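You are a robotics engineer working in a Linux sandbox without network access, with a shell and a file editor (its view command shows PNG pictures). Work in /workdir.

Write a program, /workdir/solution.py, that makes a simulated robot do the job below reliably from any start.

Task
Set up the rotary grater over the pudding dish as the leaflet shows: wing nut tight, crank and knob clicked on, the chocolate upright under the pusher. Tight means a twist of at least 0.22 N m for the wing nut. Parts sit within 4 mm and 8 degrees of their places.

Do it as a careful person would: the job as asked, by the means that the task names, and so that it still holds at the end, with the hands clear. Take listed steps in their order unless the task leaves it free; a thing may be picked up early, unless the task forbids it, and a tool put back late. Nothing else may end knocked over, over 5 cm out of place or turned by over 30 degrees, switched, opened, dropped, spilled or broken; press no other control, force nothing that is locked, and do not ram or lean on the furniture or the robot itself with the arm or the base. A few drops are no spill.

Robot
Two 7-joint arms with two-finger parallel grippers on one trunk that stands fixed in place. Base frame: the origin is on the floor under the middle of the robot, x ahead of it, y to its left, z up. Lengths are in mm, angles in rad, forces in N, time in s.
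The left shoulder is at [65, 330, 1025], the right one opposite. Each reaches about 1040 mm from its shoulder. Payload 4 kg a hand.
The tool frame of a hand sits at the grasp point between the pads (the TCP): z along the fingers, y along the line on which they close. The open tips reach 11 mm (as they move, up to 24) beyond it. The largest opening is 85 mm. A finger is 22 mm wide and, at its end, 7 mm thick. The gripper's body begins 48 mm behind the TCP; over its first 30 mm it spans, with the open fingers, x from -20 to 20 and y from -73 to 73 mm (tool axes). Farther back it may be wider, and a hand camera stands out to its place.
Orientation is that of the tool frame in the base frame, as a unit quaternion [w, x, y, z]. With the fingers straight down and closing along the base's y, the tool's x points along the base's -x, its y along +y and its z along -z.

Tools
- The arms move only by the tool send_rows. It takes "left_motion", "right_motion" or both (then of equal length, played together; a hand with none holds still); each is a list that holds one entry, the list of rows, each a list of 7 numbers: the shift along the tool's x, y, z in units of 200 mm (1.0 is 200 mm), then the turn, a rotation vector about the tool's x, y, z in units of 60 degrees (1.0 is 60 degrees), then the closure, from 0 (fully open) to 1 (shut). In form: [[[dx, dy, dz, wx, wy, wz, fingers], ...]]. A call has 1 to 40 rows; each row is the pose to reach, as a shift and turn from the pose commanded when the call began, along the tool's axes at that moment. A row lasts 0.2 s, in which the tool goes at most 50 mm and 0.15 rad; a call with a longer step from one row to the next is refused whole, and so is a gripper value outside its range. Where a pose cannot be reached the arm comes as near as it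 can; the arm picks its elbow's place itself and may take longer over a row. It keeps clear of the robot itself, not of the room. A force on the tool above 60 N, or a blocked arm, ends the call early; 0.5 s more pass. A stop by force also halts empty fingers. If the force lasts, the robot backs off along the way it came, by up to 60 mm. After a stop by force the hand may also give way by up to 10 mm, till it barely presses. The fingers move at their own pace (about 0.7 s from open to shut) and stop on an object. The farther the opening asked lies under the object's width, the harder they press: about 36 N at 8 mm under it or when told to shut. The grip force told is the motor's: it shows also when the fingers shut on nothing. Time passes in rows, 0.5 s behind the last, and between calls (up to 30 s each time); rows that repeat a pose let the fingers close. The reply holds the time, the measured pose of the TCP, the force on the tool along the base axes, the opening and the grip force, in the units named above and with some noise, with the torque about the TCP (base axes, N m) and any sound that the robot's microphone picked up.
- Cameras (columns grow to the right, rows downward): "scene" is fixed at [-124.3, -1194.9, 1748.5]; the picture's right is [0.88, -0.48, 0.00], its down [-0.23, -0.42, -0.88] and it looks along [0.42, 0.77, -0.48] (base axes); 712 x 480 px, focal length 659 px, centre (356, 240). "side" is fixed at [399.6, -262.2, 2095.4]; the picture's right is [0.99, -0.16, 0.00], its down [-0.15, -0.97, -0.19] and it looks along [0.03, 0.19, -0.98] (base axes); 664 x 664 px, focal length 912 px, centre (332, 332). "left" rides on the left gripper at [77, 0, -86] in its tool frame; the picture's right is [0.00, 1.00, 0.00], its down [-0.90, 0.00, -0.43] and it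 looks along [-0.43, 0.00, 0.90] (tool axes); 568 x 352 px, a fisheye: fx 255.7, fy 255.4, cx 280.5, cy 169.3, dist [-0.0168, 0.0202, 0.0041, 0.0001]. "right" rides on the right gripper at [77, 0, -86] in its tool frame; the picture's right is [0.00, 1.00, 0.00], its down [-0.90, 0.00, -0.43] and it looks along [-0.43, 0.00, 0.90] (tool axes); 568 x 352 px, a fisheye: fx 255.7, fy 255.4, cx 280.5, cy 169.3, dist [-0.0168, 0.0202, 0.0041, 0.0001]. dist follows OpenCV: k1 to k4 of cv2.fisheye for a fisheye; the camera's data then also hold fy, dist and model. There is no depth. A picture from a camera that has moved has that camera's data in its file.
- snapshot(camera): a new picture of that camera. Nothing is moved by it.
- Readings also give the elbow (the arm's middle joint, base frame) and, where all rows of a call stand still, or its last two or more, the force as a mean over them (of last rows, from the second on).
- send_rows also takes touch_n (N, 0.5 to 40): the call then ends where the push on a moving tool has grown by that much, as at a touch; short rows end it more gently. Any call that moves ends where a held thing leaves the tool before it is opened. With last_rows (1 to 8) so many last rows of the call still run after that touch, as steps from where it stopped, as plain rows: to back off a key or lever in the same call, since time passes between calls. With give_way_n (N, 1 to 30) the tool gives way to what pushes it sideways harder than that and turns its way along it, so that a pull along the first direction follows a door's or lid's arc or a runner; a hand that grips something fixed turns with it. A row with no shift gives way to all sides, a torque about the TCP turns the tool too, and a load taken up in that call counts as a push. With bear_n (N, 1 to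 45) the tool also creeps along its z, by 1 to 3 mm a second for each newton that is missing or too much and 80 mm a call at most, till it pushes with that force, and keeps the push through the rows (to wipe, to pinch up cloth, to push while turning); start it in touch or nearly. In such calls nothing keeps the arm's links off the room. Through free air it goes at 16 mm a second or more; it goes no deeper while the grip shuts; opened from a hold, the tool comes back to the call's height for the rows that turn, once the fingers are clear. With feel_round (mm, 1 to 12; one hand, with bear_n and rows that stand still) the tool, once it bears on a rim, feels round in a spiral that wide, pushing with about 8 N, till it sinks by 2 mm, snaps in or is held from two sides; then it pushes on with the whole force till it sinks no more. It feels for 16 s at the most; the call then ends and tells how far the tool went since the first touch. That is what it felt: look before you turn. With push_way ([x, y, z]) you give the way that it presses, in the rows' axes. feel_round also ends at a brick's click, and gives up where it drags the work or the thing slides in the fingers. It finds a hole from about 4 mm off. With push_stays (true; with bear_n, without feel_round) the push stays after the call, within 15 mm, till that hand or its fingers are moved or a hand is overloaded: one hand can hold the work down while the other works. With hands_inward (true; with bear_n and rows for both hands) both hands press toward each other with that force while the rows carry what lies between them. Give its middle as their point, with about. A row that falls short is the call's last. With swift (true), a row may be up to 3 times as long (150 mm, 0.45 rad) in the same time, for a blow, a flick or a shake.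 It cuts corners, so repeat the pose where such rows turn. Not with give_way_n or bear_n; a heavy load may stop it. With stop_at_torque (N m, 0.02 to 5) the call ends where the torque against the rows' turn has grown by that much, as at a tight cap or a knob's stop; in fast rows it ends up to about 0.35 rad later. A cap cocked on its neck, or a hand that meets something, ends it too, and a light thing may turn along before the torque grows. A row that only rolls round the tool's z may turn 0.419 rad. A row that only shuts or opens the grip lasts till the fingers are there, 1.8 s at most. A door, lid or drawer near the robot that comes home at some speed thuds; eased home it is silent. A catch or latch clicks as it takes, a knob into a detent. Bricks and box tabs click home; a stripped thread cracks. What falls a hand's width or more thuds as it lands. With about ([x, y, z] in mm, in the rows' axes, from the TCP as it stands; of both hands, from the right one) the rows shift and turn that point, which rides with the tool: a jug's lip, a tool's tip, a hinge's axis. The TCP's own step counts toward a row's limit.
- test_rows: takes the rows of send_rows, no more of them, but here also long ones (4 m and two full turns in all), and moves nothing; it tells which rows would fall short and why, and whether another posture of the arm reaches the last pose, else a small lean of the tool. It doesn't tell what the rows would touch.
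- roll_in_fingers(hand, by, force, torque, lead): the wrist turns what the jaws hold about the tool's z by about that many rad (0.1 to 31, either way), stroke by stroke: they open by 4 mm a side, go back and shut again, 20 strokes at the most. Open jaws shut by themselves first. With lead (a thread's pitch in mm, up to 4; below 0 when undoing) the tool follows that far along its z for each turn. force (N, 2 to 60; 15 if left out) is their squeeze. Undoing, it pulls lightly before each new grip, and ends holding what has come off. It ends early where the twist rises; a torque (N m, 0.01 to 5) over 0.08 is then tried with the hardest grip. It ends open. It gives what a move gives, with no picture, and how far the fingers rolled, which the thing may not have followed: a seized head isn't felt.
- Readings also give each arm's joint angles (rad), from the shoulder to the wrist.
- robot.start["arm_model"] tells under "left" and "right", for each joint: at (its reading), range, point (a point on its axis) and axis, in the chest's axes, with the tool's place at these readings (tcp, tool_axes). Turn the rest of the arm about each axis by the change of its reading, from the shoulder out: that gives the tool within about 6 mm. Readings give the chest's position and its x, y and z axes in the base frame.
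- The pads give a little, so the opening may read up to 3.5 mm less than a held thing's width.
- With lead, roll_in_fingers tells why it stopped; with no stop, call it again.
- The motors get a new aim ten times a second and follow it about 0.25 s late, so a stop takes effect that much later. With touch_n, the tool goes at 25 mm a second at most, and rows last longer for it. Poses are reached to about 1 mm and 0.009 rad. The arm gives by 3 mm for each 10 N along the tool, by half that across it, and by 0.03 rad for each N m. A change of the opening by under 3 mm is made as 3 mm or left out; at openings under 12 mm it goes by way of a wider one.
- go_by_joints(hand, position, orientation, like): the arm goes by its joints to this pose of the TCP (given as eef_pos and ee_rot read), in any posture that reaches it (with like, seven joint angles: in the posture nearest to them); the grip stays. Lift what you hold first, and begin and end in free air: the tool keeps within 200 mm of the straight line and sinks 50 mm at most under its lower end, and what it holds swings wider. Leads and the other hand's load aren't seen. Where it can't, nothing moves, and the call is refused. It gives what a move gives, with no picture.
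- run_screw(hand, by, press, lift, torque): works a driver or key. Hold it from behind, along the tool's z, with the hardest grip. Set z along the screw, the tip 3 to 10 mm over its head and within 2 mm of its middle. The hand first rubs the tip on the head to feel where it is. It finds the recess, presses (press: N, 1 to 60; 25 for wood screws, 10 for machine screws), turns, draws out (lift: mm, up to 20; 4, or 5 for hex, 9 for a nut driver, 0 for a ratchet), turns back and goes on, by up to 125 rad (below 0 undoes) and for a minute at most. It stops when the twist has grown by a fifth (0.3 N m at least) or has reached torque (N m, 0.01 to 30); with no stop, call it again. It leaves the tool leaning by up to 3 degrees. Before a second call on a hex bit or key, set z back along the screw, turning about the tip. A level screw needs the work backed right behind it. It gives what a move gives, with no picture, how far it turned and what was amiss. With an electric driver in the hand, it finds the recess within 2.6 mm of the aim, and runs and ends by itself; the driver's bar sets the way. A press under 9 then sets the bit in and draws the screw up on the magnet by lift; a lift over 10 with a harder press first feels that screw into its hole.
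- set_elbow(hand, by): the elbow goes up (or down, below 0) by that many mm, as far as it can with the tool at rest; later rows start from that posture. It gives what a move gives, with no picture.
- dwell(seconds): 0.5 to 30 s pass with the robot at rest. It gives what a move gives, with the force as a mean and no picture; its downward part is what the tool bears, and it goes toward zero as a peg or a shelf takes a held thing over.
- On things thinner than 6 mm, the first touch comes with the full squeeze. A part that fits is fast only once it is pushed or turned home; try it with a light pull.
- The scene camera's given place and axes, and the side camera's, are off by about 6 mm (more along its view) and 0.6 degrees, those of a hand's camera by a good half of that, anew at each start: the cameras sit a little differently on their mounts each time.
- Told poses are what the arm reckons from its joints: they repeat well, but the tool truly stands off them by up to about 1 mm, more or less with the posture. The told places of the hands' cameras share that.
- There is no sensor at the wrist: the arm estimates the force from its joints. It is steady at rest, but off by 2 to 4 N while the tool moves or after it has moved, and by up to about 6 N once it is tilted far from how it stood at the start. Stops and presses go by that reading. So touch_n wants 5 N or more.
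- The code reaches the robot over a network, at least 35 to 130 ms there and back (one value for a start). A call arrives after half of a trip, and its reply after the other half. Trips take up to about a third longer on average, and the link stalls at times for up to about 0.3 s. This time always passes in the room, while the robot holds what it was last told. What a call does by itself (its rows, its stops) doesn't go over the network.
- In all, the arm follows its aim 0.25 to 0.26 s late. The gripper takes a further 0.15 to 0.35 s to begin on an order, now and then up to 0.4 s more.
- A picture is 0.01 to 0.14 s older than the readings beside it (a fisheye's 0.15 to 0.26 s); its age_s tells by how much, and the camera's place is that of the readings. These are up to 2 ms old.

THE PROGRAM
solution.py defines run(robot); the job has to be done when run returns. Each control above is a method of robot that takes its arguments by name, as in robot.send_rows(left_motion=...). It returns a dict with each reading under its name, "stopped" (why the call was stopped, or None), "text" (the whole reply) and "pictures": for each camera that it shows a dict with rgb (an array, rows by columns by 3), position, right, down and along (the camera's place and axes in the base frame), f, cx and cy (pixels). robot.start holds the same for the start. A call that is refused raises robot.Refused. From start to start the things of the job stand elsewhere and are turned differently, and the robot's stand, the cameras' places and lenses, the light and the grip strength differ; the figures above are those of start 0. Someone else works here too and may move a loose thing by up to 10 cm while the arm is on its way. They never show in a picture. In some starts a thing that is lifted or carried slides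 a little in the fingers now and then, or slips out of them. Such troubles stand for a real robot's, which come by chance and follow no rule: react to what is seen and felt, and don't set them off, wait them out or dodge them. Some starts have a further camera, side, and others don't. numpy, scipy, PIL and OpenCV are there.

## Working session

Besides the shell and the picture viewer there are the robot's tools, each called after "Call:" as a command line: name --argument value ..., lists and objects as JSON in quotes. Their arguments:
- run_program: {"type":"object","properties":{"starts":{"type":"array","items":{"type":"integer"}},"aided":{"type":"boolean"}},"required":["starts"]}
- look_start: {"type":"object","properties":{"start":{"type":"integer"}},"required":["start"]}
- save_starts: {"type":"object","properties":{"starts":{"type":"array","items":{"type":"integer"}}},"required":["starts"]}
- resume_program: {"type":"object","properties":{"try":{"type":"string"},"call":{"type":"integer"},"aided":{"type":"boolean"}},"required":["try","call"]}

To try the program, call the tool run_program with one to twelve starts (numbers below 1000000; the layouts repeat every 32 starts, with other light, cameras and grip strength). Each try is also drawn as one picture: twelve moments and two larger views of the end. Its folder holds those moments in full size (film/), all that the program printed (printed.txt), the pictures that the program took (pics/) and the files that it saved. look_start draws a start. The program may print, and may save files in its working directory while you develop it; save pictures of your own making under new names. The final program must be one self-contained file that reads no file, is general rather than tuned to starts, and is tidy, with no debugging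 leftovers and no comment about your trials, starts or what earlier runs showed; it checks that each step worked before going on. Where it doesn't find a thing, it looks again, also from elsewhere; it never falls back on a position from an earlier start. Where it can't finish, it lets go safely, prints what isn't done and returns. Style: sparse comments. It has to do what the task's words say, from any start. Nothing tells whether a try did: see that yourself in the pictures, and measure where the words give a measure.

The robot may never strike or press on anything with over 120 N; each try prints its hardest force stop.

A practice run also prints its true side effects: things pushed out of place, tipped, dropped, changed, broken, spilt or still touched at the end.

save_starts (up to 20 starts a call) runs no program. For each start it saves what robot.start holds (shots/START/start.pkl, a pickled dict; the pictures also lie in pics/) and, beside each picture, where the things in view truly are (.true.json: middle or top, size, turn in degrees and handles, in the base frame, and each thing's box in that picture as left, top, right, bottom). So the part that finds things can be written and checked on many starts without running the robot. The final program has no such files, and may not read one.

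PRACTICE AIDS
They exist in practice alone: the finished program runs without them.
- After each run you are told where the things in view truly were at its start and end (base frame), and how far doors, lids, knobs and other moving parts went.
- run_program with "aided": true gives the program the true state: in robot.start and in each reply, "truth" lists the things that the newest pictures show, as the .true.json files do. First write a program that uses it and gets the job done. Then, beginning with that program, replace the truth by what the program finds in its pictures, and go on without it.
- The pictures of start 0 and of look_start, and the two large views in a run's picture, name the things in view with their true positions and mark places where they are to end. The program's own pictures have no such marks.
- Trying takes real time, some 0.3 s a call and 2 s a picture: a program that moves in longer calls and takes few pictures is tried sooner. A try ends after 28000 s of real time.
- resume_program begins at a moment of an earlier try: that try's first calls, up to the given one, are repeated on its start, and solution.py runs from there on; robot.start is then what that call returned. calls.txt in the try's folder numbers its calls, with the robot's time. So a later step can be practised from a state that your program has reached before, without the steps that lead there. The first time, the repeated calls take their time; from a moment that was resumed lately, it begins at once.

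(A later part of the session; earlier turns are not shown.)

```bash
cd /workdir && cat src/a_geom.py src/b_view.py src/c_parts.py
```

```text
from collections import namedtuple
from functools import cache

import numpy as np
import cv2
from scipy import ndimage
from scipy.spatial import cKDTree
from scipy.spatial.distance import cdist
from scipy.spatial.transform import Rotation

EX, EY, EZ = np.eye(3)


# ---------------------------------------------------------------- poses

def vec(*v):
    return np.array(v, float)


def unit(v):
    return v / (np.linalg.norm(v, axis=-1, keepdims=True) + 1e-12)


def rot(v):
    return cv2.Rodrigues(np.asarray(v, float))[0]


def rotvec(R):
    return Rotation.from_matrix(R[:3, :3]).as_rotvec()


def pose(p=(0, 0, 0), R=None):
    T = np.eye(4)
    T[:3, 3] = p
    if R is not None:
        T[:3, :3] = R
    return T


def shift(x=0, y=0, z=0):
    return pose((x, y, z))


def turn(axis, degrees):
    return pose(R=rot(axis * np.radians(degrees)))


def inv(T):
    return pose(-T[:3, :3].T @ T[:3, 3], T[:3, :3].T)


def apply(T, P):
    return np.asarray(P, float) @ T[:3, :3].T + T[:3, 3]


def moved(T, d):
    return pose(T[:3, 3] + d, T[:3, :3])


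def heading(v):
    return np.degrees(np.arctan2(v[1], v[0]))


def angle(a, b):
    return np.degrees(np.arccos(np.clip(unit(a) @ unit(b), -1, 1)))


def wrap(degrees, period=360):
    return (degrees + period / 2) % period - period / 2


def gap(A, B):
    """Distance (mm) and turn (degrees) between two poses."""
    return np.linalg.norm(A[:3, 3] - B[:3, 3]), np.degrees(np.linalg.norm(rotvec(inv(A) @ B)))


# ---------------------------------------------------------------- meshes

class Mesh:
    """Triangles, and the edges that a picture may show, each with the normals of its two faces."""

    def __init__(self, tris, edges, normals):
        self.tris, self.edges, self.normals = tris, edges, normals

    def __add__(self, other):
        return Mesh(*(np.concatenate([getattr(self, k), getattr(other, k)]) for k in ("tris", "edges", "normals")))

    def at(self, T):
        return Mesh(apply(T, self.tris), apply(T, self.edges), self.normals @ T[:3, :3].T)


def circle(r, n=24):
    a = np.arange(n) * 2 * np.pi / n
    return r * np.c_[np.cos(a), np.sin(a)]


def rect(w, d, r=0):
    corners = np.array([[1, 1], [-1, 1], [-1, -1], [1, -1]]) * vec(w / 2 - r, d / 2 - r)
    if not r:
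        return corners
    arcs = circle(r, 20)
    return np.array([c + arcs[(5 * i + k) % 20] for i, c in enumerate(corners) for k in range(6)])


def loft(*levels):
    """Solid through (outline, z) levels that run up its outside and down its inside."""
    rings = [np.c_[o, np.full(len(o), z)] for o, z in levels]
    V = np.array([0 * rings[0] + rings[0].mean(0), *rings, 0 * rings[-1] + rings[-1].mean(0)])
    a, b = V[:-1], V[1:]
    a2, b2 = np.roll(a, -1, 1), np.roll(b, -1, 1)
    N = unit(np.cross(b2 - a, b - a2))
    tris = np.concatenate([np.stack([a, a2, b2], 2)[1:].reshape(-1, 3, 3),
                           np.stack([a, b2, b], 2)[:-1].reshape(-1, 3, 3)])
    edges = np.concatenate([np.stack([b[:-1], b2[:-1]], 2), np.stack([a, b], 2)[1:-1]]).reshape(-1, 2, 3)
    normals = np.concatenate([np.stack([N[:-1], N[1:]], 2), np.stack([np.roll(N, 1, 1), N], 2)[1:-1]]).reshape(-1, 2, 3)
    real = (normals[:, 0] * normals[:, 1]).sum(1) < 0.9999
    return Mesh(tris, edges[real], normals[real])


def lathe(*profile, n=24):
    return loft(*((circle(r, n), z) for r, z in profile))


def box(w, d, z0, z1, r=0):
    return loft((rect(w, d, r), z0), (rect(w, d, r), z1))


def rim(r, z, n=24):
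    """The edge of a hole in a face that looks along z."""
    P = np.c_[circle(r, n), np.full(n, z)]
    Q = np.roll(P, -1, 0)
    inward = -unit((P + Q) * vec(1, 1, 0))
    return Mesh(np.zeros((0, 3, 3)), np.stack([P, Q], 1), np.stack([0 * P + EZ, 0.5 * inward + 0.87 * EZ * 0.9], 1))


def hidden(P, tris, eye, slack=0.7):
    """Which points lie behind the triangles, seen from the eye."""
    t = tris - eye
    n = np.cross(t[:, 1] - t[:, 0], t[:, 2] - t[:, 0])
    h = (n * t[:, 0]).sum(1)
    t, n, h = t[h < -1e-6], n[h < -1e-6], h[h < -1e-6]
    D = (P - eye).astype(np.float32)
    far = np.linalg.norm(D, axis=1, keepdims=True)
    D = D / far
    inside = np.ones((len(P), len(t)), bool)
    for k in range(3):
        inside &= D @ unit(np.cross(t[:, k], t[:, (k + 1) % 3])).T.astype(np.float32) < 0
    return (inside & ((D * (far - slack)) @ n.T.astype(np.float32) < h)).any(1)


# ---------------------------------------------------------------- pictures

class View:
    """A picture with its camera; `mount` corrects the told camera pose."""

    def __init__(self, pic, mount=None):
        self.pic = pic
        R = np.c_[pic["right"], pic["down"], pic["along"]]
        self.told = pose(pic["position"], Rotation.from_matrix(R).as_matrix())
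        self.mount = np.eye(4) if mount is None else mount
        self.rgb = pic["rgb"].astype(np.float32)
        r, g, b = self.rgb.transpose(2, 0, 1)
        light = cv2.GaussianBlur((r + g + b) / 3, (0, 0), 0.6)
        tint = [cv2.GaussianBlur(c, (0, 0), 0.8) for c in (1.2 * (r - g), 2.0 * (g - b))]
        self.channels = np.dstack([light, *tint]) * (100 / np.percentile(light[light > 8], 75))

    @property
    def T(self):
        return self.told @ self.mount

    def pixels(self, C):
        """Picture coordinates of points in the camera's frame."""
        p = self.pic
        x, y, z = np.moveaxis(C, -1, 0)
        if p.get("model") == "fisheye":
            r = np.hypot(x, y) + 1e-9
            t = np.arctan2(r, z)
            k, t2 = p["dist"], t * t
            scale = t * (1 + t2 * (k[0] + t2 * (k[1] + t2 * (k[2] + t2 * k[3])))) / r
        else:
            scale = 1 / np.maximum(z, 1e-3)
        return np.stack([p["cx"] + p["f"] * x * scale, p["cy"] + p.get("fy", p["f"]) * y * scale], -1)

    def project(self, P):
        return self.pixels(apply(inv(self.T), P))

    def shows(self, uv, margin=4):
        h, w = self.rgb.shape[:2]
        u, v = uv[..., 0], uv[..., 1]
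        ok = (u > margin) & (u < w - 1 - margin) & (v > margin) & (v < h - 1 - margin)
        if self.pic.get("model") == "fisheye":
            ok &= np.hypot(u - self.pic["cx"], v - self.pic["cy"]) < 0.47 * w - margin
        return ok

    def sample(self, image, uv):
        uv = uv.astype(np.float32)
        return cv2.remap(image, uv[..., 0], uv[..., 1], cv2.INTER_LINEAR, borderMode=cv2.BORDER_REPLICATE)

    def edge_points(self, mesh, T, screens=(), step=2.5):
        """Visible edge points of the mesh at T: edge index, place along it, picture normal, is it an outline."""
        M = inv(self.T) @ T
        eye = inv(M)[:3, 3]
        sight = unit(eye - mesh.edges.mean(1))
        facing = (mesh.normals * sight[:, None]).sum(2)
        outline = (facing[:, 0] > 0) != (facing[:, 1] > 0)
        crease = (facing.min(1) > 0) & ((mesh.normals[:, 0] * mesh.normals[:, 1]).sum(1) < 0.8)
        idx = np.flatnonzero(outline | crease)
        ends = self.pixels(apply(M, mesh.edges[idx]))
        total = np.r_[0, np.cumsum(np.minimum(np.linalg.norm(ends[:, 1] - ends[:, 0], axis=1), 600))]
        at = np.arange(step / 2, total[-1], step)
        k = np.searchsorted(total, at) - 1
        idx, s = idx[k], ((at - total[k]) / np.diff(total)[k])[:, None]
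        a, b = mesh.edges[idx, 0], mesh.edges[idx, 1]
        P = a + s * (b - a)
        uv = self.pixels(apply(M, P))
        way = unit(self.pixels(apply(M, P + 0.2 * unit(b - a))) - uv)
        normal = np.c_[way[:, 1], -way[:, 0]]
        out = unit(mesh.normals[idx].sum(1))
        normal *= np.sign(((self.pixels(apply(M, P + 0.2 * out)) - uv) * normal).sum(1) + 1e-12)[:, None]
        keep = self.shows(uv)
        if keep.any():
            keep &= ~hidden(P + 0.15 * out, mesh.tris, eye)
        for tris in screens:
            if keep.any():
                keep &= ~hidden(apply(T, P), tris, self.T[:3, 3])
        return idx[keep], s[keep], normal[keep], outline[idx[keep]]

    def find_edges(self, uv, normal, reach):
        """Offset along each normal of the likeliest edge, and its strength."""
        steps = np.arange(-reach - 1, reach + 1.01, 0.5)
        line = uv[:, None] + steps[None, :, None] * normal[:, None]
        side = np.c_[-normal[:, 1], normal[:, 0]][:, None]
        profile = sum(self.sample(self.channels, line + k * side) for k in (-1, 0, 1)) / 3
        slope = np.linalg.norm(profile[:, 2:] - profile[:, :-2], axis=2)
        mid = slope[:, 1:-1]
        peak = (mid >= slope[:, :-2]) & (mid >= slope[:, 2:])
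        best = (peak * mid / (mid + 8) * np.exp(-0.5 * (steps[2:-2] / (0.7 * reach)) ** 2)).argmax(1)
        i = np.arange(len(uv))
        a, b, c = slope[i, best], slope[i, best + 1], slope[i, best + 2]
        fine = np.clip(0.5 * (a - c) / np.minimum(a - 2 * b + c, -1e-6), -0.5, 0.5)
        return steps[2:-2][best] + 0.5 * fine, b * peak[i, best]


# ---------------------------------------------------------------- the parts (mm; each goes into its place along its -z)

COUNTER = 900
PLATE = 18
POST, STUD, RECESS = shift(29.7, 16, PLATE), shift(29.7, -42.2, PLATE), shift(-37.2, 15.3, PLATE)
AXLE = shift(z=89.7) @ turn(EY, 90)


def base_mesh():
    stud = lathe((2.9, -1), (2.9, 22.6), (2, 24.6), n=12)
    return (box(180, 124, 1.8, PLATE, 14) + box(22, 22, -1, 35).at(POST) + stud.at(STUD) + rim(24.8, 0, 32).at(RECESS))


def housing_mesh():
    barrel = lathe((24, 27), (24, -28), (28, -28), (28, 32.7), (6.1, 32.7), (6.1, 27), n=32).at(AXLE)
    outer, inner = rect(42.2, 37.2), rect(33.8, 28.8)
    neck = loft((outer, 108), (outer, 126), (rect(39.8, 34.8), 130), (inner, 130), (inner, 113))
    tab = box(27, 60, 0, 6.6).at(shift(y=-41.7)) + rim(3.7, 6.6, 12).at(shift(y=-58.2))
    return box(32, 32, 0, 63.5) + barrel + neck + tab


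def nut_mesh():
    outline = np.array([[7.4, 4], [15, 6], [17, 8], [17, 16.7], [15, 18.7], [11, 18.7], [9, 16.7], [7.4, 11.3]])
    wing = loft((outline, -1.7), (outline, 1.7)).at(turn(EX, 90))
    return lathe((3.1, 0), (8, 0), (8, 11.3), (3.1, 11.3), (3.1, 0), n=16) + wing + wing.at(turn(EZ, 180))


def crank_mesh():
    hub = lathe((12.5, 0), (12.5, 17.3), (11, 18.8))
    return hub + box(60, 15.2, 0, 7, 6).at(shift(30)) + lathe((4, 6), (4, 30), n=12).at(shift(52))


def hopper_mesh():
    outer, inner = rect(47.3, 42.3), rect(33.5, 28.5)
    return loft((inner, 12), (outer * 0.84, 12), (outer * 0.84, 0), (outer, 0), (outer, 40), (inner, 40), (inner, 12))


MESH = {
    "base": base_mesh(),
    "housing": housing_mesh(),
    "washer": lathe((3.45, 0), (10.8, 0), (10.8, 7.8), (3.45, 7.8), (3.45, 0)),
    "nut": nut_mesh(),
    "dish": lathe((24, 0), (24, 10), (28.7, 22), (28.7, 37), (26.8, 37), (26.8, 30.5)),
    "drum": lathe((4.5, 0), (4.5, 22.5), (21.5, 22.5), (23, 24), (23, 78), (26.3, 78), (26.3, 96), (21, 96), (21, 78)),
    "rest": box(48, 48, 0, 13),
    "crank": crank_mesh(),
    "knob": lathe((4.6, 12), (4.6, 0), (10.3, 0), (10.3, 24), (12.3, 30), (12.3, 33), (10, 35)),
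    "hopper": hopper_mesh(),
    "chocolate": box(22.2, 22.2, 0, 30),
    "pusher": box(31.2, 26.6, 0, 36) + lathe((7, 35), (7, 42.7), (12.6, 42.7), (12.6, 53), (9.2, 56)),
}


def surface_points(mesh, spacing=4):
    points = []
    for a, b, c in mesh.tris:
        n = int(max(np.linalg.norm(b - a), np.linalg.norm(c - a)) / spacing * 1.5) + 1
        i, j = np.triu_indices(n + 1)
        points.append(a + np.outer(i, b - a) / n + np.outer(n - j, c - a) / n)
    points = np.concatenate(points)
    return points[np.unique(np.round(points / spacing), axis=0, return_index=True)[1]]


CLOUD = {name: surface_points(mesh) for name, mesh in MESH.items()}


def cloud(at):
    return np.concatenate([np.zeros((1, 3))] + [apply(T, CLOUD[name]) for name, T in at.items()])


# ---------------------------------------------------------------- the hand (tool frame)

DOWN = turn(EY, 180)


def tip_reach(opening):
    return 11 + 0.945 * (np.sqrt(57.1 ** 2 - (opening / 2 - 4.9) ** 2) - 43)


@cache
def hand_boxes(opening):
    """(low corner, high corner) of the boxes that enclose the hand, the fingers first."""
    tip, y = tip_reach(opening), opening / 2
    knuckle, knee = 62 + 0.15 * opening, 62 + 0.3 * opening
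    side = [((-11, y, tip - 38), (11, y + 7.5, tip)),
            ((-16, y, tip - 52), (16, y + 31, tip - 38)),
            ((-20, y / 2, -50), (20, (y + 31 + knuckle) / 2, tip - 52)),
            ((-20, 0, -knee - 8), (20, knuckle, -50))]
    mirrored = [((a[0], -b[1], a[2]), (b[0], -a[1], b[2])) for a, b in side]
    body = [((-20, -40, -100), (20, 40, -48)), ((-39, -25, -310), (39, 25, -100)), ((-25, -39, -310), (25, 39, -100)),
            ((-56, -17, -123), (-30, 17, -81)), ((60, -17, -118), (101, 17, -79)), ((38, -46, -163), (83, 46, -139))]
    return np.array([b for pair in zip(side, mirrored) for b in pair] + body, float)


def hand_screen(opening):
    """Triangles of what the hand hides from its own camera."""
    boxes = hand_boxes(opening)[:9] + np.array([[-1.2], [1.2]])
    return np.concatenate([box(*(b - a)[:2], a[2], b[2]).at(shift(*(a + b)[:2] / 2)).tris for a, b in boxes])


def hand_clearance(T, opening, points):
    """Distance of the nearest point from the hand at T; the fingers may come 3 mm nearer than the rest."""
    P = apply(inv(T), points)
    P = P[(np.abs(P[:, 0] - 22) < 95) & (np.abs(P[:, 1]) < 100) & (P[:, 2] < 40)].astype(np.float32)
    if not len(P):
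        return 15
    boxes = hand_boxes(opening).astype(np.float32)
    out = np.maximum(boxes[:, :1] - P, P - boxes[:, 1:])
    free = np.sqrt((np.maximum(out, 0) ** 2).sum(2).min(1))
    return min(15, np.where(free > 0, free + 3 * (np.arange(len(free)) < 2), -5).min())


@cache
def hand_corners(opening):
    boxes = hand_boxes(opening)
    return np.stack([boxes[:, k, range(3)] for k in np.ndindex(2, 2, 2)], 1)
```

```bash
cd /workdir && cat src/d_see.py src/e_kin.py src/f_room.py src/g_arm.py
```

```text
# ---------------------------------------------------------------- fitting a part to pictures

ON_COUNTER = vec(15, 15, 0.4, 0.01, 0.01, 15)
FINE, WIDE = (3, 2, 1.5, 1.5), (8, 6, 4, 3, 2, 1.5, 1.5)


def nudge(d):
    """Pose of a small shift (mm) and turn (degrees)."""
    return pose(d[:3], rot(np.radians(d[3:6])))


def fit(views, mesh, T0, spread, frame=None, screens=None, reaches=WIDE, mount_spread=None):
    """Lay the mesh's edges on those in the pictures. `spread` says how far the pose may be off along
    the axes of `frame`; with `mount_spread` the views' camera mount is fitted too.
    Returns the pose and the share of the outline that the pictures bear out."""
    frame = pose(T0[:3, 3]) if frame is None else frame
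    local, mount0 = inv(frame) @ T0, views[0].mount
    spread = np.r_[spread, [] if mount_spread is None else mount_spread]
    x, share = np.zeros(len(spread)), 0

    def place(x):
        if mount_spread is not None:
            for view in views:
                view.mount = mount0 @ nudge(x[6:])
        return frame @ nudge(x) @ local

    for reach in reaches:
        T, seen = place(x), []
        for i, view in enumerate(views):
            idx, s, normal, outline = view.edge_points(mesh, T, screens[i] if screens else ())
            if len(idx):
                P = mesh.edges[idx, 0] * (1 - s) + mesh.edges[idx, 1] * s
                uv = view.project(apply(T, P))
                offset, strength = view.find_edges(uv, normal, reach)
                seen.append((view, P, normal, uv + offset[:, None] * normal, strength, outline))
        if sum(len(s[1]) for s in seen) < 12:
            return T0, 0

        def residual(x):
            T = place(x)
            return np.concatenate([((view.project(apply(T, P)) - goal) * normal).sum(1) for view, P, normal, goal, *_ in seen])

        strength, outline = (np.concatenate([s[k] for s in seen]) for k in (4, 5))
        r = residual(x)
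        J = np.stack([(residual(x + 0.01 * e) - r) / 0.01 for e in np.eye(len(x))], 1)
        trust = strength ** 2 / (strength ** 2 + 25) * np.where(outline, 1, 0.5)
        step = np.zeros(len(x))
        for _ in range(6):
            w = trust / (1 + ((r + J @ step) / (0.45 * reach)) ** 2) ** 2
            step = -np.linalg.solve(J.T @ (J * w[:, None]) + np.diag(2 / spread ** 2), J.T @ (w * r) + 2 * x / spread ** 2)
        x = x + step
        share = ((np.abs(r + J @ step) < 1) & (strength > 2.5))[outline].mean() if outline.any() else 0
    return place(x), share


# ---------------------------------------------------------------- kinematics

def spin(axis, angles):
    return Rotation.from_rotvec(np.outer(angles, axis)).as_matrix()


def euler_zyz(R, sign):
    return np.c_[np.arctan2(sign * R[:, 1, 2], sign * R[:, 0, 2]), sign * np.arccos(np.clip(R[:, 2, 2], -1, 1)),
                 np.arctan2(sign * R[:, 2, 1], -sign * R[:, 2, 0])]


class Chain:
    """An arm's joints, reckoned from its upright zero posture."""

    def __init__(self, model, chest):
        T, points, axes = np.eye(4), [], []
        for p, a, q in zip(model["point"], model["axis"], model["at"]):
            points.append(apply(T, p))
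            axes.append(T[:3, :3] @ unit(vec(*a)))
            R = rot(-axes[-1] * q)
            T = pose(points[-1] - R @ points[-1], R) @ T
        self.points, self.axes = np.array(points) + chest, np.round(axes)
        self.tool = moved(T @ pose(model["tcp"], np.transpose(model["tool_axes"])), chest)
        self.tool[:3, :3] = np.round(self.tool[:3, :3])
        self.signs = self.axes.sum(1)
        self.limits = np.array(model["range"])
        self.shoulder = vec(*self.points[0, :2], self.points[1, 2])
        self.upper, self.fore, self.hand = np.diff([*self.points[1::2, 2], self.tool[2, 3]])

    def forward(self, Q):
        """Elbows, wrists and tool poses of the postures Q."""
        Q = np.atleast_2d(Q)
        R, t, joints = np.tile(np.eye(3), (len(Q), 1, 1)), np.zeros((len(Q), 3)), []
        for p, a, q in zip(self.points, self.axes, Q.T):
            joints.append(R @ p + t)
            R = R @ spin(a, q)
            t = joints[-1] - R @ p
        T = np.tile(np.eye(4), (len(Q), 1, 1))
        T[:, :3, :3], T[:, :3, 3] = R @ self.tool[:3, :3], R @ self.tool[:3, 3] + t
        return joints[3], joints[5], T

    def inverse(self, T, swivels, signs=((1, 1), (-1, 1), (1, -1), (-1, -1))):
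        """Postures that reach T with the elbow swung by these angles from straight up."""
        wrist = T[:3, 3] - self.hand * T[:3, 2]
        swivel = np.radians(np.tile(swivels, len(signs)))[:, None]
        s2, s6 = np.repeat(signs, len(swivels), 0).T
        aim = np.tile(wrist, (len(swivel), 1))
        for _ in range(3):
            d = np.linalg.norm(aim - self.shoulder, axis=1, keepdims=True)
            n = (aim - self.shoulder) / d
            up = unit(EZ - n * n[:, 2:])
            c = np.clip((d * d + self.upper ** 2 - self.fore ** 2) / (2 * d * self.upper), -0.9999, 0.9999)
            u = c * n + np.sqrt(1 - c * c) * (np.cos(swivel) * up + np.sin(swivel) * np.cross(n, up))
            f = unit(n * d - self.upper * u)
            y = unit(np.cross(u, f))
            last = np.stack([np.cross(y, f), y, f], 1) @ T[:3, :3] @ self.tool[:3, :3].T
            Q = np.c_[euler_zyz(np.stack([np.cross(y, u), y, u], 2), s2), np.arccos(np.clip((u * f).sum(1), -1, 1)),
                      euler_zyz(last, s6)] * self.signs
            miss = wrist - self.forward(Q)[1]
            aim = aim + miss
        return Q[np.linalg.norm(miss, axis=1) < 6]

    def within_reach(self, T):
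        return np.linalg.norm(T[..., :3, 3] - self.hand * T[..., :3, 2] - self.shoulder, axis=-1) < self.upper + self.fore - 8

    def slack(self, Q):
        """How far each posture stays from the joints' ends, rad."""
        return np.minimum(Q - self.limits[:, 0], self.limits[:, 1] - Q).min(-1)


def quaternion(T):
    x, y, z, w = Rotation.from_matrix(T[:3, :3]).as_quat()
    return [float(w), float(x), float(y), float(z)]


def read_pose(reply, side):
    w, x, y, z = reply[side + "_ee_rot"]
    return pose(reply[side + "_eef_pos"], Rotation.from_quat([x, y, z, w]).as_matrix())


# ---------------------------------------------------------------- the room, and ways through it

def region(*planes):
    """Convex solid: the points p with n.p <= n.q for each (n, q)."""
    return np.array([[*unit(vec(*n)), -unit(vec(*n)) @ vec(*q)] for n, q in planes])


def kitchen(corner):
    """The fixed furniture, laid out from the hob's front left corner."""
    def at(x, y, z=0):
        return corner[0] + x, corner[1] + y, COUNTER + z

    def block(x, y0, y1, z):
        return region(((-1, 0, 0), at(x, 0)), ((0, -1, 0), at(0, y0)), ((0, 1, 0), at(0, y1)), ((0, 0, 1), at(0, 0, z)))

    return {
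        "counter": block(-95, -2000, 2000, 0),
        "fridge": block(-118, 540, 2000, 2000),
        "fridge handle": block(-185, 1060, 1140, 2000),
        "hob": block(0, -2000, -35, 58),
        "pot": block(0, -2000, -255, 165),
        "back wall": block(530, -2000, 2000, 2000),
        "leaflet": region(((-0.82, 0, 0.57), at(302, 0)), ((0, 0, 1), at(0, 0, 285)), ((0, -1, 0), at(0, 30))),
        "hood": region(((-0.79, 0, -0.61), at(422, 0, 440)), ((0, 1, 0), at(0, 70)), ((0, 0, -1), at(0, 0, 440))),
    }


def room_gap(room, P):
    """Distance of the points P from the furniture."""
    free = np.inf
    for planes in room.values():
        out = P @ planes[:, :3].T + planes[:, 3]
        free = np.minimum(free, np.linalg.norm(np.maximum(out, 0), axis=-1) + np.minimum(out.max(-1), 0))
    return free


def line_of_balls(a, b, radius, n):
    return np.c_[np.linspace(a, b, n), np.full(n, radius)]


TRUNK = np.r_[line_of_balls(vec(-70, 0, 750), vec(-70, 0, 1450), 35, 17), [[-15, 0, 1540, 105]]]


def hand_balls(opening, load=None):
    """Balls (x, y, z, radius) in the tool frame that cover the hand, and the points it carries."""
    y, tip = opening / 2, tip_reach(opening)
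    balls = [(0, 0, z, 43) for z in (-265, -225, -185, -150, -115)] + [(81, 0, -98, 25), (-42, 0, -102, 23)]
    for s in (-1, 1):
        balls += [(62, 26 * s, -151, 24), (0, s * (y + 3), tip - 9, 13), (0, s * (y + 3), tip - 28, 13),
                  (0, s * (y + 16), tip - 47, 19), (0, s * (44 + 0.13 * opening), -64 - 0.1 * opening, 25)]
    if load is not None:
        cells = np.unique(np.round(load / 14), axis=0) * 14
        balls += [(*c, 10) for c in cells]
    return np.array(balls, float)


def arm_balls(chain, Q, hand):
    """Centres (per posture) and radii of the balls that cover an arm."""
    elbow, wrist, T = chain.forward(Q)
    upper = [chain.shoulder + s * (elbow - chain.shoulder) for s in np.linspace(0.25, 1, 6)]
    fore = [elbow + s * (wrist - elbow) for s in np.linspace(0.17, 1, 6)]
    tool = np.einsum("nij,kj->nki", T[:, :3, :3], hand[:, :3]) + T[:, None, :3, 3]
    return np.concatenate([np.stack(upper + fore, 1), tool], 1), np.r_[[52] * 5, 68, 58, 48, 46, 46, 50, 58, hand[:, 3]]


def ball_gap(C, balls):
    return (cdist(C.reshape(-1, 3), balls[:, :3]) - balls[:, 3]).min(1).reshape(C.shape[:2])


class Space:
    """What an arm must keep clear of: furniture, the robot (balls) and the things on the counter (points)."""

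    def __init__(self, chain, hand, room, balls, points):
        self.chain, self.hand, self.room = chain, hand, room
        self.balls, self.things = np.r_[TRUNK, balls], cKDTree(points)
        self.column = line_of_balls(chain.shoulder - 280 * EZ, chain.shoulder, 70, 6)

    def room_round(self, Q, count=None):
        """Free room round each ball of each posture; of the first `count` balls alone if given."""
        C, r = arm_balls(self.chain, Q, self.hand)
        C, r = C[:, :count], r[:count]
        free = np.minimum(self.things.query(C, distance_upper_bound=110)[0], ball_gap(C, self.balls) - 15)
        free[:, 10:] = np.minimum(free[:, 10:], ball_gap(C[:, 10:], self.column))
        return np.minimum(np.minimum(free, room_gap(self.room, C)) - r, 50)

    def clearance(self, Q):
        return self.room_round(Q).min(1)

    def hand_room(self, poses):
        """Free room round the hand and its load at each of these poses."""
        C = self.hand[:, :3] @ np.swapaxes(poses[..., :3, :3], -1, -2) + poses[..., None, :3, 3]
        return (np.minimum(self.things.query(C, distance_upper_bound=55)[0], room_gap(self.room, C)) - self.hand[:, 3]).min(-1)

    def postures(self, T, count=None):
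        """The postures that reach T, and how awkward each is."""
        Q = self.chain.inverse(T, np.arange(-130, 131, 10))
        Q = Q[(self.chain.slack(Q) > 0.07) & (Q[:, 3] > 0.3)]
        if not len(Q):
            return Q, np.zeros(0)
        free = self.room_round(Q, count)
        ok = (free[:, :12].min(1) > 12) & (free.min(1) > 3)
        Q, links = Q[ok], free[ok, :12].min(1)
        tight = np.c_[self.chain.slack(Q) / 0.4, (Q[:, 3] - 0.2) / 0.45, np.abs(Q[:, 5]) / 0.4, links / 50]
        return Q, 15 * (np.maximum(1 - tight, 0) ** 2).sum(1)

    def thread(self, stages):
        """The easiest unbroken run of postures through the stages (postures, awkwardness), and its cost."""
        total, links = stages[0][1], []
        for (before, _), (Q, cost) in zip(stages, stages[1:]):
            if not len(before) or not len(Q):
                return None, np.inf
            far = cdist(before, Q)
            options = total[:, None] + np.where(far < 1.0, 3 * far ** 2, np.inf)
            links.append(options.argmin(0))
            total = options.min(0) + cost * 3 / len(stages)
        picks = [total.argmin()]
        for link in links[::-1]:
            picks.append(link[picks[-1]])
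        return [Q[k] for (Q, _), k in zip(stages, picks[::-1])], total.min()

    def open_between(self, a, b, margin):
        Q = np.linspace(a, b, int((np.abs(b - a) * vec(1, 1, 0.8, 0.8, 0.5, 0.5, 0.3)).sum() / 0.04) + 2)
        return (self.clearance(Q) >= margin(Q)).all()

    def route(self, a, b):
        """Postures from a to b with free straight ways between them, or None."""
        ends, rng = self.clearance(np.array([a, b])), np.random.default_rng(0)
        for wanted in (20, 8):
            def margin(Q):
                return np.minimum(wanted, (ends - 2.5 + 25 * cdist(Q, [a, b]) ** 2).min(1))

            path = [a, b] if self.open_between(a, b, margin) else self.explore(a, b, margin, rng)
            if path:
                return self.shorten(path, margin, rng)
        return None

    def explore(self, a, b, margin, rng):
        trees = [([a], [-1]), ([b], [-1])]

        def grow(tree, goal, most):
            nodes, parents = tree
            k = int(np.linalg.norm(np.array(nodes) - goal, axis=1).argmin())
            for _ in range(most):
                d = goal - nodes[k]
                last = np.linalg.norm(d) < 0.4
                q = goal if last else nodes[k] + 0.4 * unit(d)
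                if not self.open_between(nodes[k], q, margin):
                    break
                nodes.append(q)
                parents.append(k)
                k = len(nodes) - 1
                if last:
                    return k, True
            return k, False

        def branch(tree, k):
            return [] if k < 0 else branch(tree, tree[1][k]) + [tree[0][k]]

        for n in range(900):
            s = rng.random()
            goal = a + s * (b - a) + rng.normal(size=7) * (0.3 + min(n, 300) / 400)
            goal = np.clip(goal, self.chain.limits[:, 0] + 0.1, self.chain.limits[:, 1] - 0.1)
            i, _ = grow(trees[n % 2], goal, 2)
            j, met = grow(trees[1 - n % 2], trees[n % 2][0][i], 30)
            if met:
                i, j = (i, j) if n % 2 == 0 else (j, i)
                return branch(trees[0], i) + branch(trees[1], j)[::-1][1:]
        return None

    def shorten(self, path, margin, rng):
        for _ in range(60):
            if len(path) < 3:
                break
            i, j = np.sort(rng.choice(len(path) - 1, 2, replace=False))
            p, q = (path[k] + rng.random() * (path[k + 1] - path[k]) for k in (i, j))
            if self.open_between(p, q, margin):
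                path = path[:i + 1] + [p, q] + path[j + 1:]
        short = [0]
        while short[-1] < len(path) - 1:
            i = short[-1]
            short.append(next(j for j in range(len(path) - 1, i, -1) if j == i + 1 or self.open_between(path[i], path[j], margin)))
        return [path[k] for k in short]


# ---------------------------------------------------------------- the arms

class Trouble(Exception):
    pass


def between(A, B, s):
    return pose(A[:3, 3] + s * (B[:3, 3] - A[:3, 3]), A[:3, :3] @ rot(s * rotvec(inv(A) @ B)))


class Arm:
    def __init__(self, cell, side):
        self.cell, self.side = cell, side
        self.chain = Chain(cell.reply["arm_model"][side], vec(*cell.reply["chest position"]))
        self.mount = np.eye(4)
        self.closure = float(np.clip(1 - self.opening / 85, 0, 1))
        self.holds = self.held = None

    def read(self, key):
        return np.array(self.cell.reply[f"{self.side}_{key}"], float)

    T = property(lambda self: read_pose(self.cell.reply, self.side))
    q = property(lambda self: self.read("joint angles"))
    force = property(lambda self: self.read("contact_force"))
    moment = property(lambda self: self.read("moment"))
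    opening = property(lambda self: float(self.read("opening")))

    def rows(self, poses):
        steps = [inv(self.T) @ T for T in poses]
        return [[[*(D[:3, 3] / 200).tolist(), *(rotvec(D) / np.radians(60)).tolist(), self.closure] for D in steps]]

    def follow(self, poses, **options):
        return self.cell.call("send_rows", **{self.side + "_motion": self.rows(poses)}, **options)

    def move(self, T, step=25, rest=1, **options):
        """Straight to T, `step` mm a row."""
        while True:
            start = self.T
            far, turned = gap(start, T)
            n = int(max(far / step, turned / 7)) + 1
            reply = self.follow([between(start, T, k / n) for k in range(1, min(n, 36) + 1)] + [T] * rest * (n <= 36), **options)
            if n <= 36 or reply["stopped"] or gap(start, self.T)[0] < 1:
                return reply

    def slide(self, d, **options):
        return self.move(moved(self.T, d), **options)

    def open_to(self, opening):
        self.closure = float(np.clip(1 - opening / 85, 0, 1))
        return self.follow([self.T] * 3)

    def hop(self, q, T=None):
        T = self.chain.forward(q)[2][0] if T is None else T
        return self.cell.call("go_by_joints", hand=self.side, position=T[:3, 3].tolist(), orientation=quaternion(T), like=q.tolist())

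    def look(self):
        return View(self.cell.robot.snapshot(camera=self.side)["pictures"][self.side], self.mount)
```

```bash
cd /workdir && cat src/h_plan.py simw.py plib.py
```

```text
# ---------------------------------------------------------------- ways to take a part and bring it to its place

def spins(n):
    return [turn(EZ, 360 * k / n) for k in range(n)]


SPINS = {name: spins(n) for name, n in dict(housing=1, washer=24, nut=2, dish=24, drum=24, crank=1, knob=24,
                                            hopper=2, chocolate=4, pusher=2).items()}
ALIKE = SPINS | {name: SPINS[name] + [T @ shift(z=height) @ DOWN for T in SPINS[name]]
                 for name, height in (("washer", 7.8), ("chocolate", 30))}


def across(heading, height):
    return shift(z=height) @ turn(EZ, heading + 90) @ DOWN


def endwise(height):
    return shift(z=height) @ turn(EX, 90)


# the tool's pose in the part, the width there, how far the pads may reach beyond, cost
PINCHES = {
    "housing": [(across(90, 122), 37.2, 9, 0), (across(0, 124), 42.2, 5, 10), (across(90, 89.7), 56, 15, 20),
                (across(90, 42), 32, 15, 20), (across(0, 42), 32, 15, 20)],
    "washer": [(across(0, 5.5), 21.6, 4.2, 0)],
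    "nut": [(across(90, 6), 16, 4.7, 0), (across(0, 13), 34, 9, 12)],
    "dish": [(across(0, 29), 57.4, 10, 0)],
    "drum": [(across(0, 90), 52.6, 11, 0)],
    "crank": [(across(90, 11), 25, 9.5, 0)] + [(across(a, 13.5), 25, 5, 5) for a in (0, 30, 60, 120, 150)],
    "knob": [(across(0, 14), 20.6, 12, 0), (endwise(17.5), 35, 15, 15)],
    "hopper": [(across(90, 29), 42.3, 12, 0), (across(0, 29), 47.3, 12, 0)],
    "chocolate": [(across(0, 25), 22.2, 5, 0)],
    "pusher": [(across(90, 29), 26.6, 6, 0), (across(0, 29), 31.2, 6, 0)],
}
PLAY = 12

Goal = namedtuple("Goal", "pose out cost")
Plan = namedtuple("Plan", "cost arm name width held pick goal poses postures")


def pinch(frame, tilt, width, room):
    """The tool's pose in a part's frame; a tilt above 0 brings the hand's camera over the part."""
    down = vec(-np.sin(np.radians(tilt)), 0, np.cos(np.radians(tilt)))
    tip = tip_reach(width)
    middle, corner = vec(0, 0, tip - 9), vec(-11 * np.clip(tilt / 20, -1, 1), 0, tip)
    reach = 11 * abs(down[0]) + 9 * max(down[2], 0)
    spot = middle
    if abs(tilt) < 80 and reach > room:
        spot = middle + (corner - middle) * min(1, (reach - room) / ((corner - middle) @ down))
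    return frame @ turn(EY, tilt) @ pose(-spot)


def lean(T):
    return angle(T[:3, 2], -EZ)


def awkward(T, free):
    """Cost of a tool pose with so much room round the hand: leaning, with the camera low, or in a tight spot."""
    return 0.06 * lean(T) + 8 * max(0, -T[2, 0]) + 60 / max(free - 3, 0.5) - 5


def upward(T):
    return [moved(T, h * EZ) for h in (0, 20, 45, 75)]


def way_in(T, out):
    return [T, T @ shift(z=-30), moved(T, out / 2)] + upward(moved(T, out))[:3]


class Planner:
    """Plans for one part among the things `at` their poses."""

    def __init__(self, cell, name, at):
        self.cell, self.name, self.start = cell, name, at[name]
        self.others = cloud({k: T for k, T in at.items() if k != name})
        self.loose = cKDTree(cloud({k: T for k, T in at.items() if k != name and k in cell.loose}))
        self.walls = {k: v for k, v in cell.room.items() if k != "counter"}
        self.bare = {arm: cell.space(arm, self.others, hand_balls(50), alone=True) for arm in cell.arms}
        self.known = {}

    def room_for(self, poses, opening):
        if not any(arm.chain.within_reach(poses[0]) for arm in self.cell.arms):
            return 0
        corners = np.array([apply(T, hand_corners(opening)[2:]) for T in poses])
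        free = min(room_gap(self.walls, corners).min() - 4, corners[..., 2].min() - COUNTER + 1)
        for T in poses:
            if free > 4:
                free = min(free, hand_clearance(T, opening, self.others))
        return free

    def picks(self, G, width):
        """(cost, tool pose, the part in the tool's frame) for the pinch G on each like side of the part."""
        own = apply(self.start, CLOUD[self.name])
        for S in ALIKE[self.name]:
            T = self.start @ S @ G
            if T[2, 2] > -0.3 or abs(T[2, 1]) > 0.72:
                continue
            tips = np.r_[hand_corners(width)[:2], hand_corners(width + PLAY)[:2]]
            back = max(0, COUNTER + 1.2 - apply(T, tips)[..., 2].min()) / -T[2, 2]
            T = T @ shift(z=-back)
            free = self.room_for(upward(T), width + PLAY) if back < 7 else 0
            if free > 4 and min(hand_clearance(A, width + PLAY, own) for A in upward(T)[:2]) > 3:
                yield awkward(T, free) + back + 10 * T[2, 1] ** 2, T, inv(G @ shift(z=-round(back, 1)))

    def places(self, held, width, goals):
        for goal in goals:
            T = goal.pose @ inv(held)
            free = self.room_for(way_in(T, goal.out), width + PLAY - 3) if T[2, 2] < -0.03 else 0
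            if free > 4:
                yield awkward(T, free) + goal.cost, goal

    def open_to_part(self, goal):
        swept = [apply(moved(goal.pose, s * goal.out), CLOUD[self.name]) for s in (0, 0.5, 1)]
        return self.loose.query(np.concatenate(swept), distance_upper_bound=7)[0].min() > 6

    def options(self, goals):
        goals, found = [goal for goal in goals if self.open_to_part(goal)], []
        for frame, width, room, cost in PINCHES[self.name] if goals else ():
            for flip in (0, 180) if len(SPINS[self.name]) == 1 else (0,):
                for tilt in range(-170, 171, 10):
                    places = {}
                    for pick_cost, T, held in self.picks(pinch(frame @ turn(EZ, flip), tilt, width, room), width):
                        key = tuple(held[:3, 3].round())
                        if key not in places:
                            places[key] = list(self.places(held, width, goals))
                        for c, goal in places[key]:
                            turned = 3 - np.trace((T @ held)[:3, :3].T @ goal.pose[:3, :3])
                            found.append((cost + pick_cost + c + turned, width, T, held, goal))
        return sorted(found, key=lambda option: option[0])

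    def carry(self, space, pick, held, goal, long_way):
        """Tool poses that lift the part, take it low across the counter and bring it before its place."""
        first, last = moved(pick @ held, 40 * EZ), moved(goal.pose, goal.out)
        spin, way = rotvec(last @ inv(first)), last[:3, 3] - first[:3, 3]
        if long_way:
            spin = spin - 2 * np.pi * unit(spin)
        lifts, found = np.arange(0, 221, 20), []
        for bend in (0, 70, -70, 140, -140):
            n = int(max(np.hypot(np.linalg.norm(way), 2.3 * bend) / 70, np.linalg.norm(spin) / 0.45)) + 1
            s = np.linspace(0, 1, 3 * n + 1)[:, None]
            track = first[:3, 3] + s * way + 4 * s * (1 - s) * bend * unit(np.cross(EZ, way))
            if bend and not self.cell.over_counter(track[1:-1], 20).all():
                continue
            line = np.array([pose(p, rot(t * spin) @ first[:3, :3]) @ inv(held) for p, t in zip(track, s)])
            grid = np.array([shift(z=h) for h in lifts]) @ line[:, None]
            free = (space.hand_room(grid) > 7) & space.chain.within_reach(grid)
            stretches = [free[max(k - 3, 0):k + 4].all(0) for k in range(0, len(line), 3)]
            if all(stretch.any() for stretch in stretches):
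                poses = [column[stretch.argmax()] for column, stretch in zip(grid[::3], stretches)]
                found.append((np.mean([(T @ held)[2, 3] for T in poses]) + 0.15 * abs(bend), poses + [line[-1]]))
                if found[-1][0] < track[:, 2].mean() + 35:
                    break
        return min(found, key=lambda f: f[0])[1] if found else None

    def stage(self, arm, T):
        key = arm.side, T.round(1).tobytes()
            self.known[key] = self.bare[arm].postures(T, 14)

    def best(self, goals, also=None):
        """The easiest plan that brings the part to one of the goals, or None."""
        best, tries = None, 0
        for cost, width, pick, held, goal in self.options(goals):
            if tries > 120 or best and (cost > best.cost or tries > 10):
                break
            for arm in self.cell.arms:
                ends = [self.stage(arm, pick)]
                if len(ends[0][0]):
                    ends.append(self.stage(arm, goal.pose @ inv(held)))
                if not len(ends[-1][0]) or best and cost + sum(c.min() for _, c in ends) > best.cost:
                    continue
                tries += 1
                space = self.cell.space(arm, self.others, hand_balls(width, apply(held, CLOUD[self.name])), alone=True)
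                for long_way in (False, True) if gap(pick @ held, goal.pose)[1] > 100 else (False,):
                    poses = self.carry(space, pick, held, goal, long_way)
                    if poses is None:
                        continue
                    stages = [space.postures(T) for T in poses[:-1]] + [self.stage(arm, poses[-1])]
                    postures, effort = space.thread([ends[0], *stages, ends[1]])
                    plan = Plan(cost + effort, arm, self.name, width, held, pick, goal, poses, postures)
                    if plan.cost < (best.cost if best else np.inf) and (also is None or also(plan)):
                        best = plan
        return best


def in_the_way(plan, at):
    """The things, nearest first, that the plan's hand or part comes close to."""
    poses = upward(plan.pick) + way_in(plan.goal.pose @ inv(plan.held), plan.goal.out)
    swept = cKDTree(np.concatenate([apply(T @ plan.held, CLOUD[plan.name]) for T in poses[4:]]))
    free = {}
    for name, T in at.items():
        P = apply(T, CLOUD[name])
        free[name] = min(swept.query(P)[0].min() - 2, *(hand_clearance(A, plan.width + PLAY, P) for A in poses))
    return sorted((name for name in free if free[name] < 8), key=free.get)
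# offline world from truth (dev)
from dev import *
import time
NAMES={'grater base':'base','grater housing':'housing','thick washer':'washer','pudding dish':'dish','grater drum':'drum','grater hopper':'hopper','chocolate chunk':'chocolate','grater pusher':'pusher','wing nut':'nut','grater crank':'crank','crank knob':'knob','drum rest':'rest'}
def true_poses(T):
    at={}
    for k,t in T.items():
        if k not in NAMES: continue
        n=NAMES[k]; c=vec(*t['centre']); yaw=t['yaw']
        P=MESH[n].tris.reshape(-1,3); mid=(P.min(0)+P.max(0))/2
        if n=='drum':
            yaw=T['drum rest']['yaw'] if 'drum rest' in T else yaw+8
            A=turn(EZ,yaw+180)@turn(EY,90)
        elif n=='knob' and t['tilt']>45: A=turn(EZ,yaw+180)@turn(EY,86)
        else: A=turn(EZ,yaw)
        at[n]=pose(c)@A@pose(-mid)
        if n not in('drum','knob'): at[n][2,3]=900
    if 'rest' not in at and 'drum' in at: at['rest']=pose((*apply(at['drum'],(0,0,51))[:2],900))@turn(EZ,heading(at['drum'][:3,2]))
    return at
class FArm:
    def __init__(s,st,side): s.side=side; s.chain=Chain(st['arm_model'][side],vec(*st['chest position']))
class FCell:
    def __init__(s,k):
        st=start(k); s.arms=[FArm(st,'right'),FArm(st,'left')]; s.at=true_poses(truth(k)); s.room=kitchen(vec(396,-312)+stand(k))
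        s.loose=set(SPINS); s.corner=vec(396,-312)+stand(k)
    def over_counter(s,P,m=0):
        P=P[...,:2]-s.corner
        return (P[...,0]>-48+m)&(P[...,0]<302-m)&(P[...,1]>m)&(P[...,1]<525-m)
    def space(s,arm,points,hand,alone=False):
        return Space(arm.chain,hand,s.room,np.zeros((0,4)),points)
def seats(B):
    H=B@POST; K=H@AXLE@shift(z=34)
    return dict(housing=H,washer=B@STUD@shift(z=6.6),nut=B@STUD@shift(z=19),dish=B@RECESS@shift(z=-3),drum=H@AXLE@shift(z=49.5)@DOWN,crank=K,knob=K@shift(52,0,7.5),hopper=H@shift(z=118),chocolate=H@shift(z=140),pusher=H@shift(z=142.7))
LEAD=dict(housing=50,washer=32,nut=22,dish=25,drum=90,crank=30,knob=36,hopper=25,chocolate=30,pusher=30)
def goals(n,G): return [Goal(G@A,G[:3,2]*LEAD[n],0) for A in (spins(24) if n=='nut' else SPINS[n])]
def show(p):
    E=p.goal.pose@inv(p.held)
    return f'{p.name} {p.arm.side[0]} c{p.cost:.0f} w{p.width:.0f} lean {lean(p.pick):.0f}/{lean(E):.0f}{"u" if E[2,0]<-0.2 else ""}'
if __name__=='__main__':
  for k in map(int,sys.argv[1:]):
    c=FCell(k); out=[]; t=time.time()
    for n,G in seats(c.at['base']).items():
        p=Planner(c,n,c.at).best(goals(n,G))
        if p is None:
            p=Planner(c,n,{k:T for k,T in c.at.items() if k==n or k not in c.loose}).best(goals(n,G))
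            out.append(f'**{n} NONE**' if p is None else f'**{n} blocked by {in_the_way(p,{k:c.at[k] for k in c.loose if k!=n})}**')
        elif p.cost>30: out.append(show(p))
        else: out.append(n[:3]+p.arm.side[0].upper())
        c.at[n]=G; c.loose.discard(n)
    print('==',k,stand(k),round(heading(c.at['base'][:3,0])),f'{time.time()-t:.0f}s',' | '.join(out),flush=True)

# ---- physics-test helpers (dev only)
import pickle,json,glob
np.set_printoptions(precision=2,suppress=True,linewidth=200)
_s=open('/workdir/simw.py').read(); exec(_s[_s.index('NAMES='):_s.index('class FArm')]); exec(_s[_s.index('def seats'):_s.index('if __name__')])
def truth(s):
    T={}
    for f in glob.glob(f'/workdir/shots/{s}/pics/*.true.json'):
        for t in json.load(open(f))['things']: T[t['name']]=t
    return T
class Cell:
    def __init__(s,robot,k=0,off=(0,0)):
        s.robot=robot; s.reply=dict(robot.start); s.shots=[]; s.n=0
        if 'arm_model' not in s.reply: s.reply['arm_model']=pickle.load(open(f'/workdir/shots/{k}/start.pkl','rb'))['arm_model']
        s.L,s.R=Arm(s,'left'),Arm(s,'right'); s.arms=[s.R,s.L]; s.room=kitchen(vec(396,-312)+off); s.at=true_poses(truth(k)); s.loose=set(SPINS); s.corner=vec(396,-312)+off
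        if k==0: s.at.update(P0); s.R.mount=nudge(vec(1.52,-1.6,-0.31,-0.04,0.1,-0.77))
        for a in (s.L,s.R):
            if a.read('grip_force')>5: a.closure=1.
    def over_counter(s,P,m=0):
        P=P[...,:2]-s.corner
        return (P[...,0]>-48+m)&(P[...,0]<302-m)&(P[...,1]>m)&(P[...,1]<525-m)
    def call(s,name,**kw):
        s.reply=getattr(s.robot,name)(**kw); s.n+=1
        ex=s.extra()
        if s.reply['stopped'] or ex: print('  !',s.n,name,ex)
        return s.reply
    def extra(s): return [l for l in s.reply['text'].split('\n') if l.strip() and not l.startswith(('left_','right_','chest','clock','truth','left joints','right joints','stops so far','hardest press'))]
    def say(s,a,tag=''):
        print(s.n,tag,'t',s.reply['clock'],a.side,a.T[:3,3],'z',a.T[:3,2],'F',a.force,'M',a.moment,'op',a.opening,a.read('grip_force'))
    def snap(s,a,tag=''):
        cam=a if isinstance(a,str) else a.side
        r=s.robot.snapshot(camera=cam); s.n+=1; s.truth={t['name']:t for t in r.get('truth') or []}
        s.shots.append(dict(tag=tag,cam=cam,pic=r['pictures'][cam],truth=r.get('truth'),left=s.L.T,right=s.R.T,op=(s.L.opening,s.R.opening)))
        pickle.dump(s.shots,open('shots.pkl','wb'))
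        return View(r['pictures'][cam],None if isinstance(a,str) else a.mount)
    def tr(s,*names):
        for k,t in s.truth.items():
            if any(k.endswith(n) for n in names): print('    truth',k,t['centre'],t.get('yaw'),t.get('tilt'),{q:w for q,w in t.items() if q not in('name','centre','yaw','tilt','size','box','foot_top_z')})
    def space(s,a,points=None,hand=None,alone=False):
        o=s.L if a is s.R else s.R
        balls=line_of_balls(o.chain.shoulder-280*EZ,o.chain.shoulder,70,6)
        if not alone:
            C,r=arm_balls(o.chain,o.q,hand_balls(o.opening)); balls=np.r_[np.c_[C[0],r],balls]
        if hand is None: hand=hand_balls(a.opening,apply(a.held,CLOUD[a.holds]) if a.holds else None)
        if points is None: points=cloud({n:T for n,T in s.at.items() if n not in (s.L.holds,s.R.holds)})
        return Space(a.chain,hand,s.room,balls,points)
    def hop(s,a,q,T=None,depth=0):
        try: a.hop(q,T)
        except s.robot.Refused:
            if depth>2: raise
            s.hop(a,a.q+0.45*(q-a.q),None,depth+1); s.hop(a,q,T,depth+1)
    def travel(s,a,T,q=None,then=()):
        sp=s.space(a)
        if q is None:
            st=[sp.postures(A,14) for A in (T,*then)]
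            if not len(st[0][0]): raise Trouble('goal not free')
            st[0]=(st[0][0],st[0][1]+2*np.linalg.norm(st[0][0]-a.q,axis=1)); q=sp.thread(st)[0][0]
        path=sp.route(a.q,q)
        if path is None: raise Trouble('no route')
        for p0,p1 in zip(path,path[1:]):
            n=int(np.abs((p1-p0)[:6]).max()/0.8)+1
            for k in range(1,n+1):
                s.hop(a,p0+(p1-p0)*k/n, T if p1 is path[-1] and k==n else None)
        a.move(T)
    def park(s,a):
        s.travel(a,grasp((150,300 if a is s.L else -300,1150),-90 if a is s.L else 90,0,85,11))
    def take(s,p):
        a=p.arm; print(show(p)); s.park(s.L if a is s.R else s.R)
        a.open_to(p.width+PLAY); s.travel(a,p.poses[0],p.postures[1]); s.snap(a,p.name+'_pre')
        a.move(moved(p.pick,12*EZ)); a.move(p.pick,step=5); a.open_to(0); s.say(a,'grip'); a.holds,a.held=p.name,inv(a.T)@p.pick@p.held
        a.move(p.poses[0],step=15); s.snap(a,p.name+'_lift')
        for T,q in zip(p.poses[1:],p.postures[2:]): s.hop(a,q,T)
        a.move(moved(p.goal.pose@inv(a.held),p.goal.out)); s.snap(a,p.name+'_hover'); s.say(a,'hover')
    def drop(s,a):
        s.at[a.holds]=a.T@a.held; a.open_to(a.opening+10); s.snap(a,a.holds+'_open'); s.tr(a.holds); a.move(a.T@shift(z=-30)); a.slide(40*EZ); s.snap(a,a.holds+'_left'); s.tr(a.holds); a.holds=None
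def grasp(c,yaw,tilt,width,depth,dx=0):
    """hand whose camera is toward heading yaw; tilt>0: camera on top"""
    T=pose(c)@turn(EZ,yaw+180)@DOWN@turn(EY,tilt)
    return T@shift(-dx,0,depth-tip_reach(width))
P0=dict(base=pose((498.4,-32.4,900))@turn(EZ,-89.8),housing=pose((443.7,141.1,900))@turn(EZ,-53.3),hopper=pose((488,-253.7,900))@turn(EZ,-101.7),chocolate=pose((402.5,-68.2,900))@turn(EZ,-31),
 washer=pose((652,-74.3,900)),pusher=pose((517.1,-161.2,900))@turn(EZ,-102.8),crank=pose((592,-92,900))@turn(EZ,-72),nut=pose((418.3,-202.4,900))@turn(EZ,-115.7),dish=pose((563.3,151.2,900)),
 knob=pose((578.8,-226.1,911.5))@turn(EZ,43)@turn(EY,86)@shift(z=-17.5),drum=pose((612,45,929))@turn(EZ,101)@turn(EY,90)@shift(z=-48))
def aim(c,yaw,down,dist):
    """camera looks at c from dist, along heading yaw, `down` degrees below level (camera on top)"""
    T=turn(EZ,yaw+180)@DOWN@turn(EY,90-down+25.5)
    return pose(vec(*c)-T[:3,:3]@(vec(77,0,-86)+dist*vec(-0.43,0,0.903)),T[:3,:3])
```

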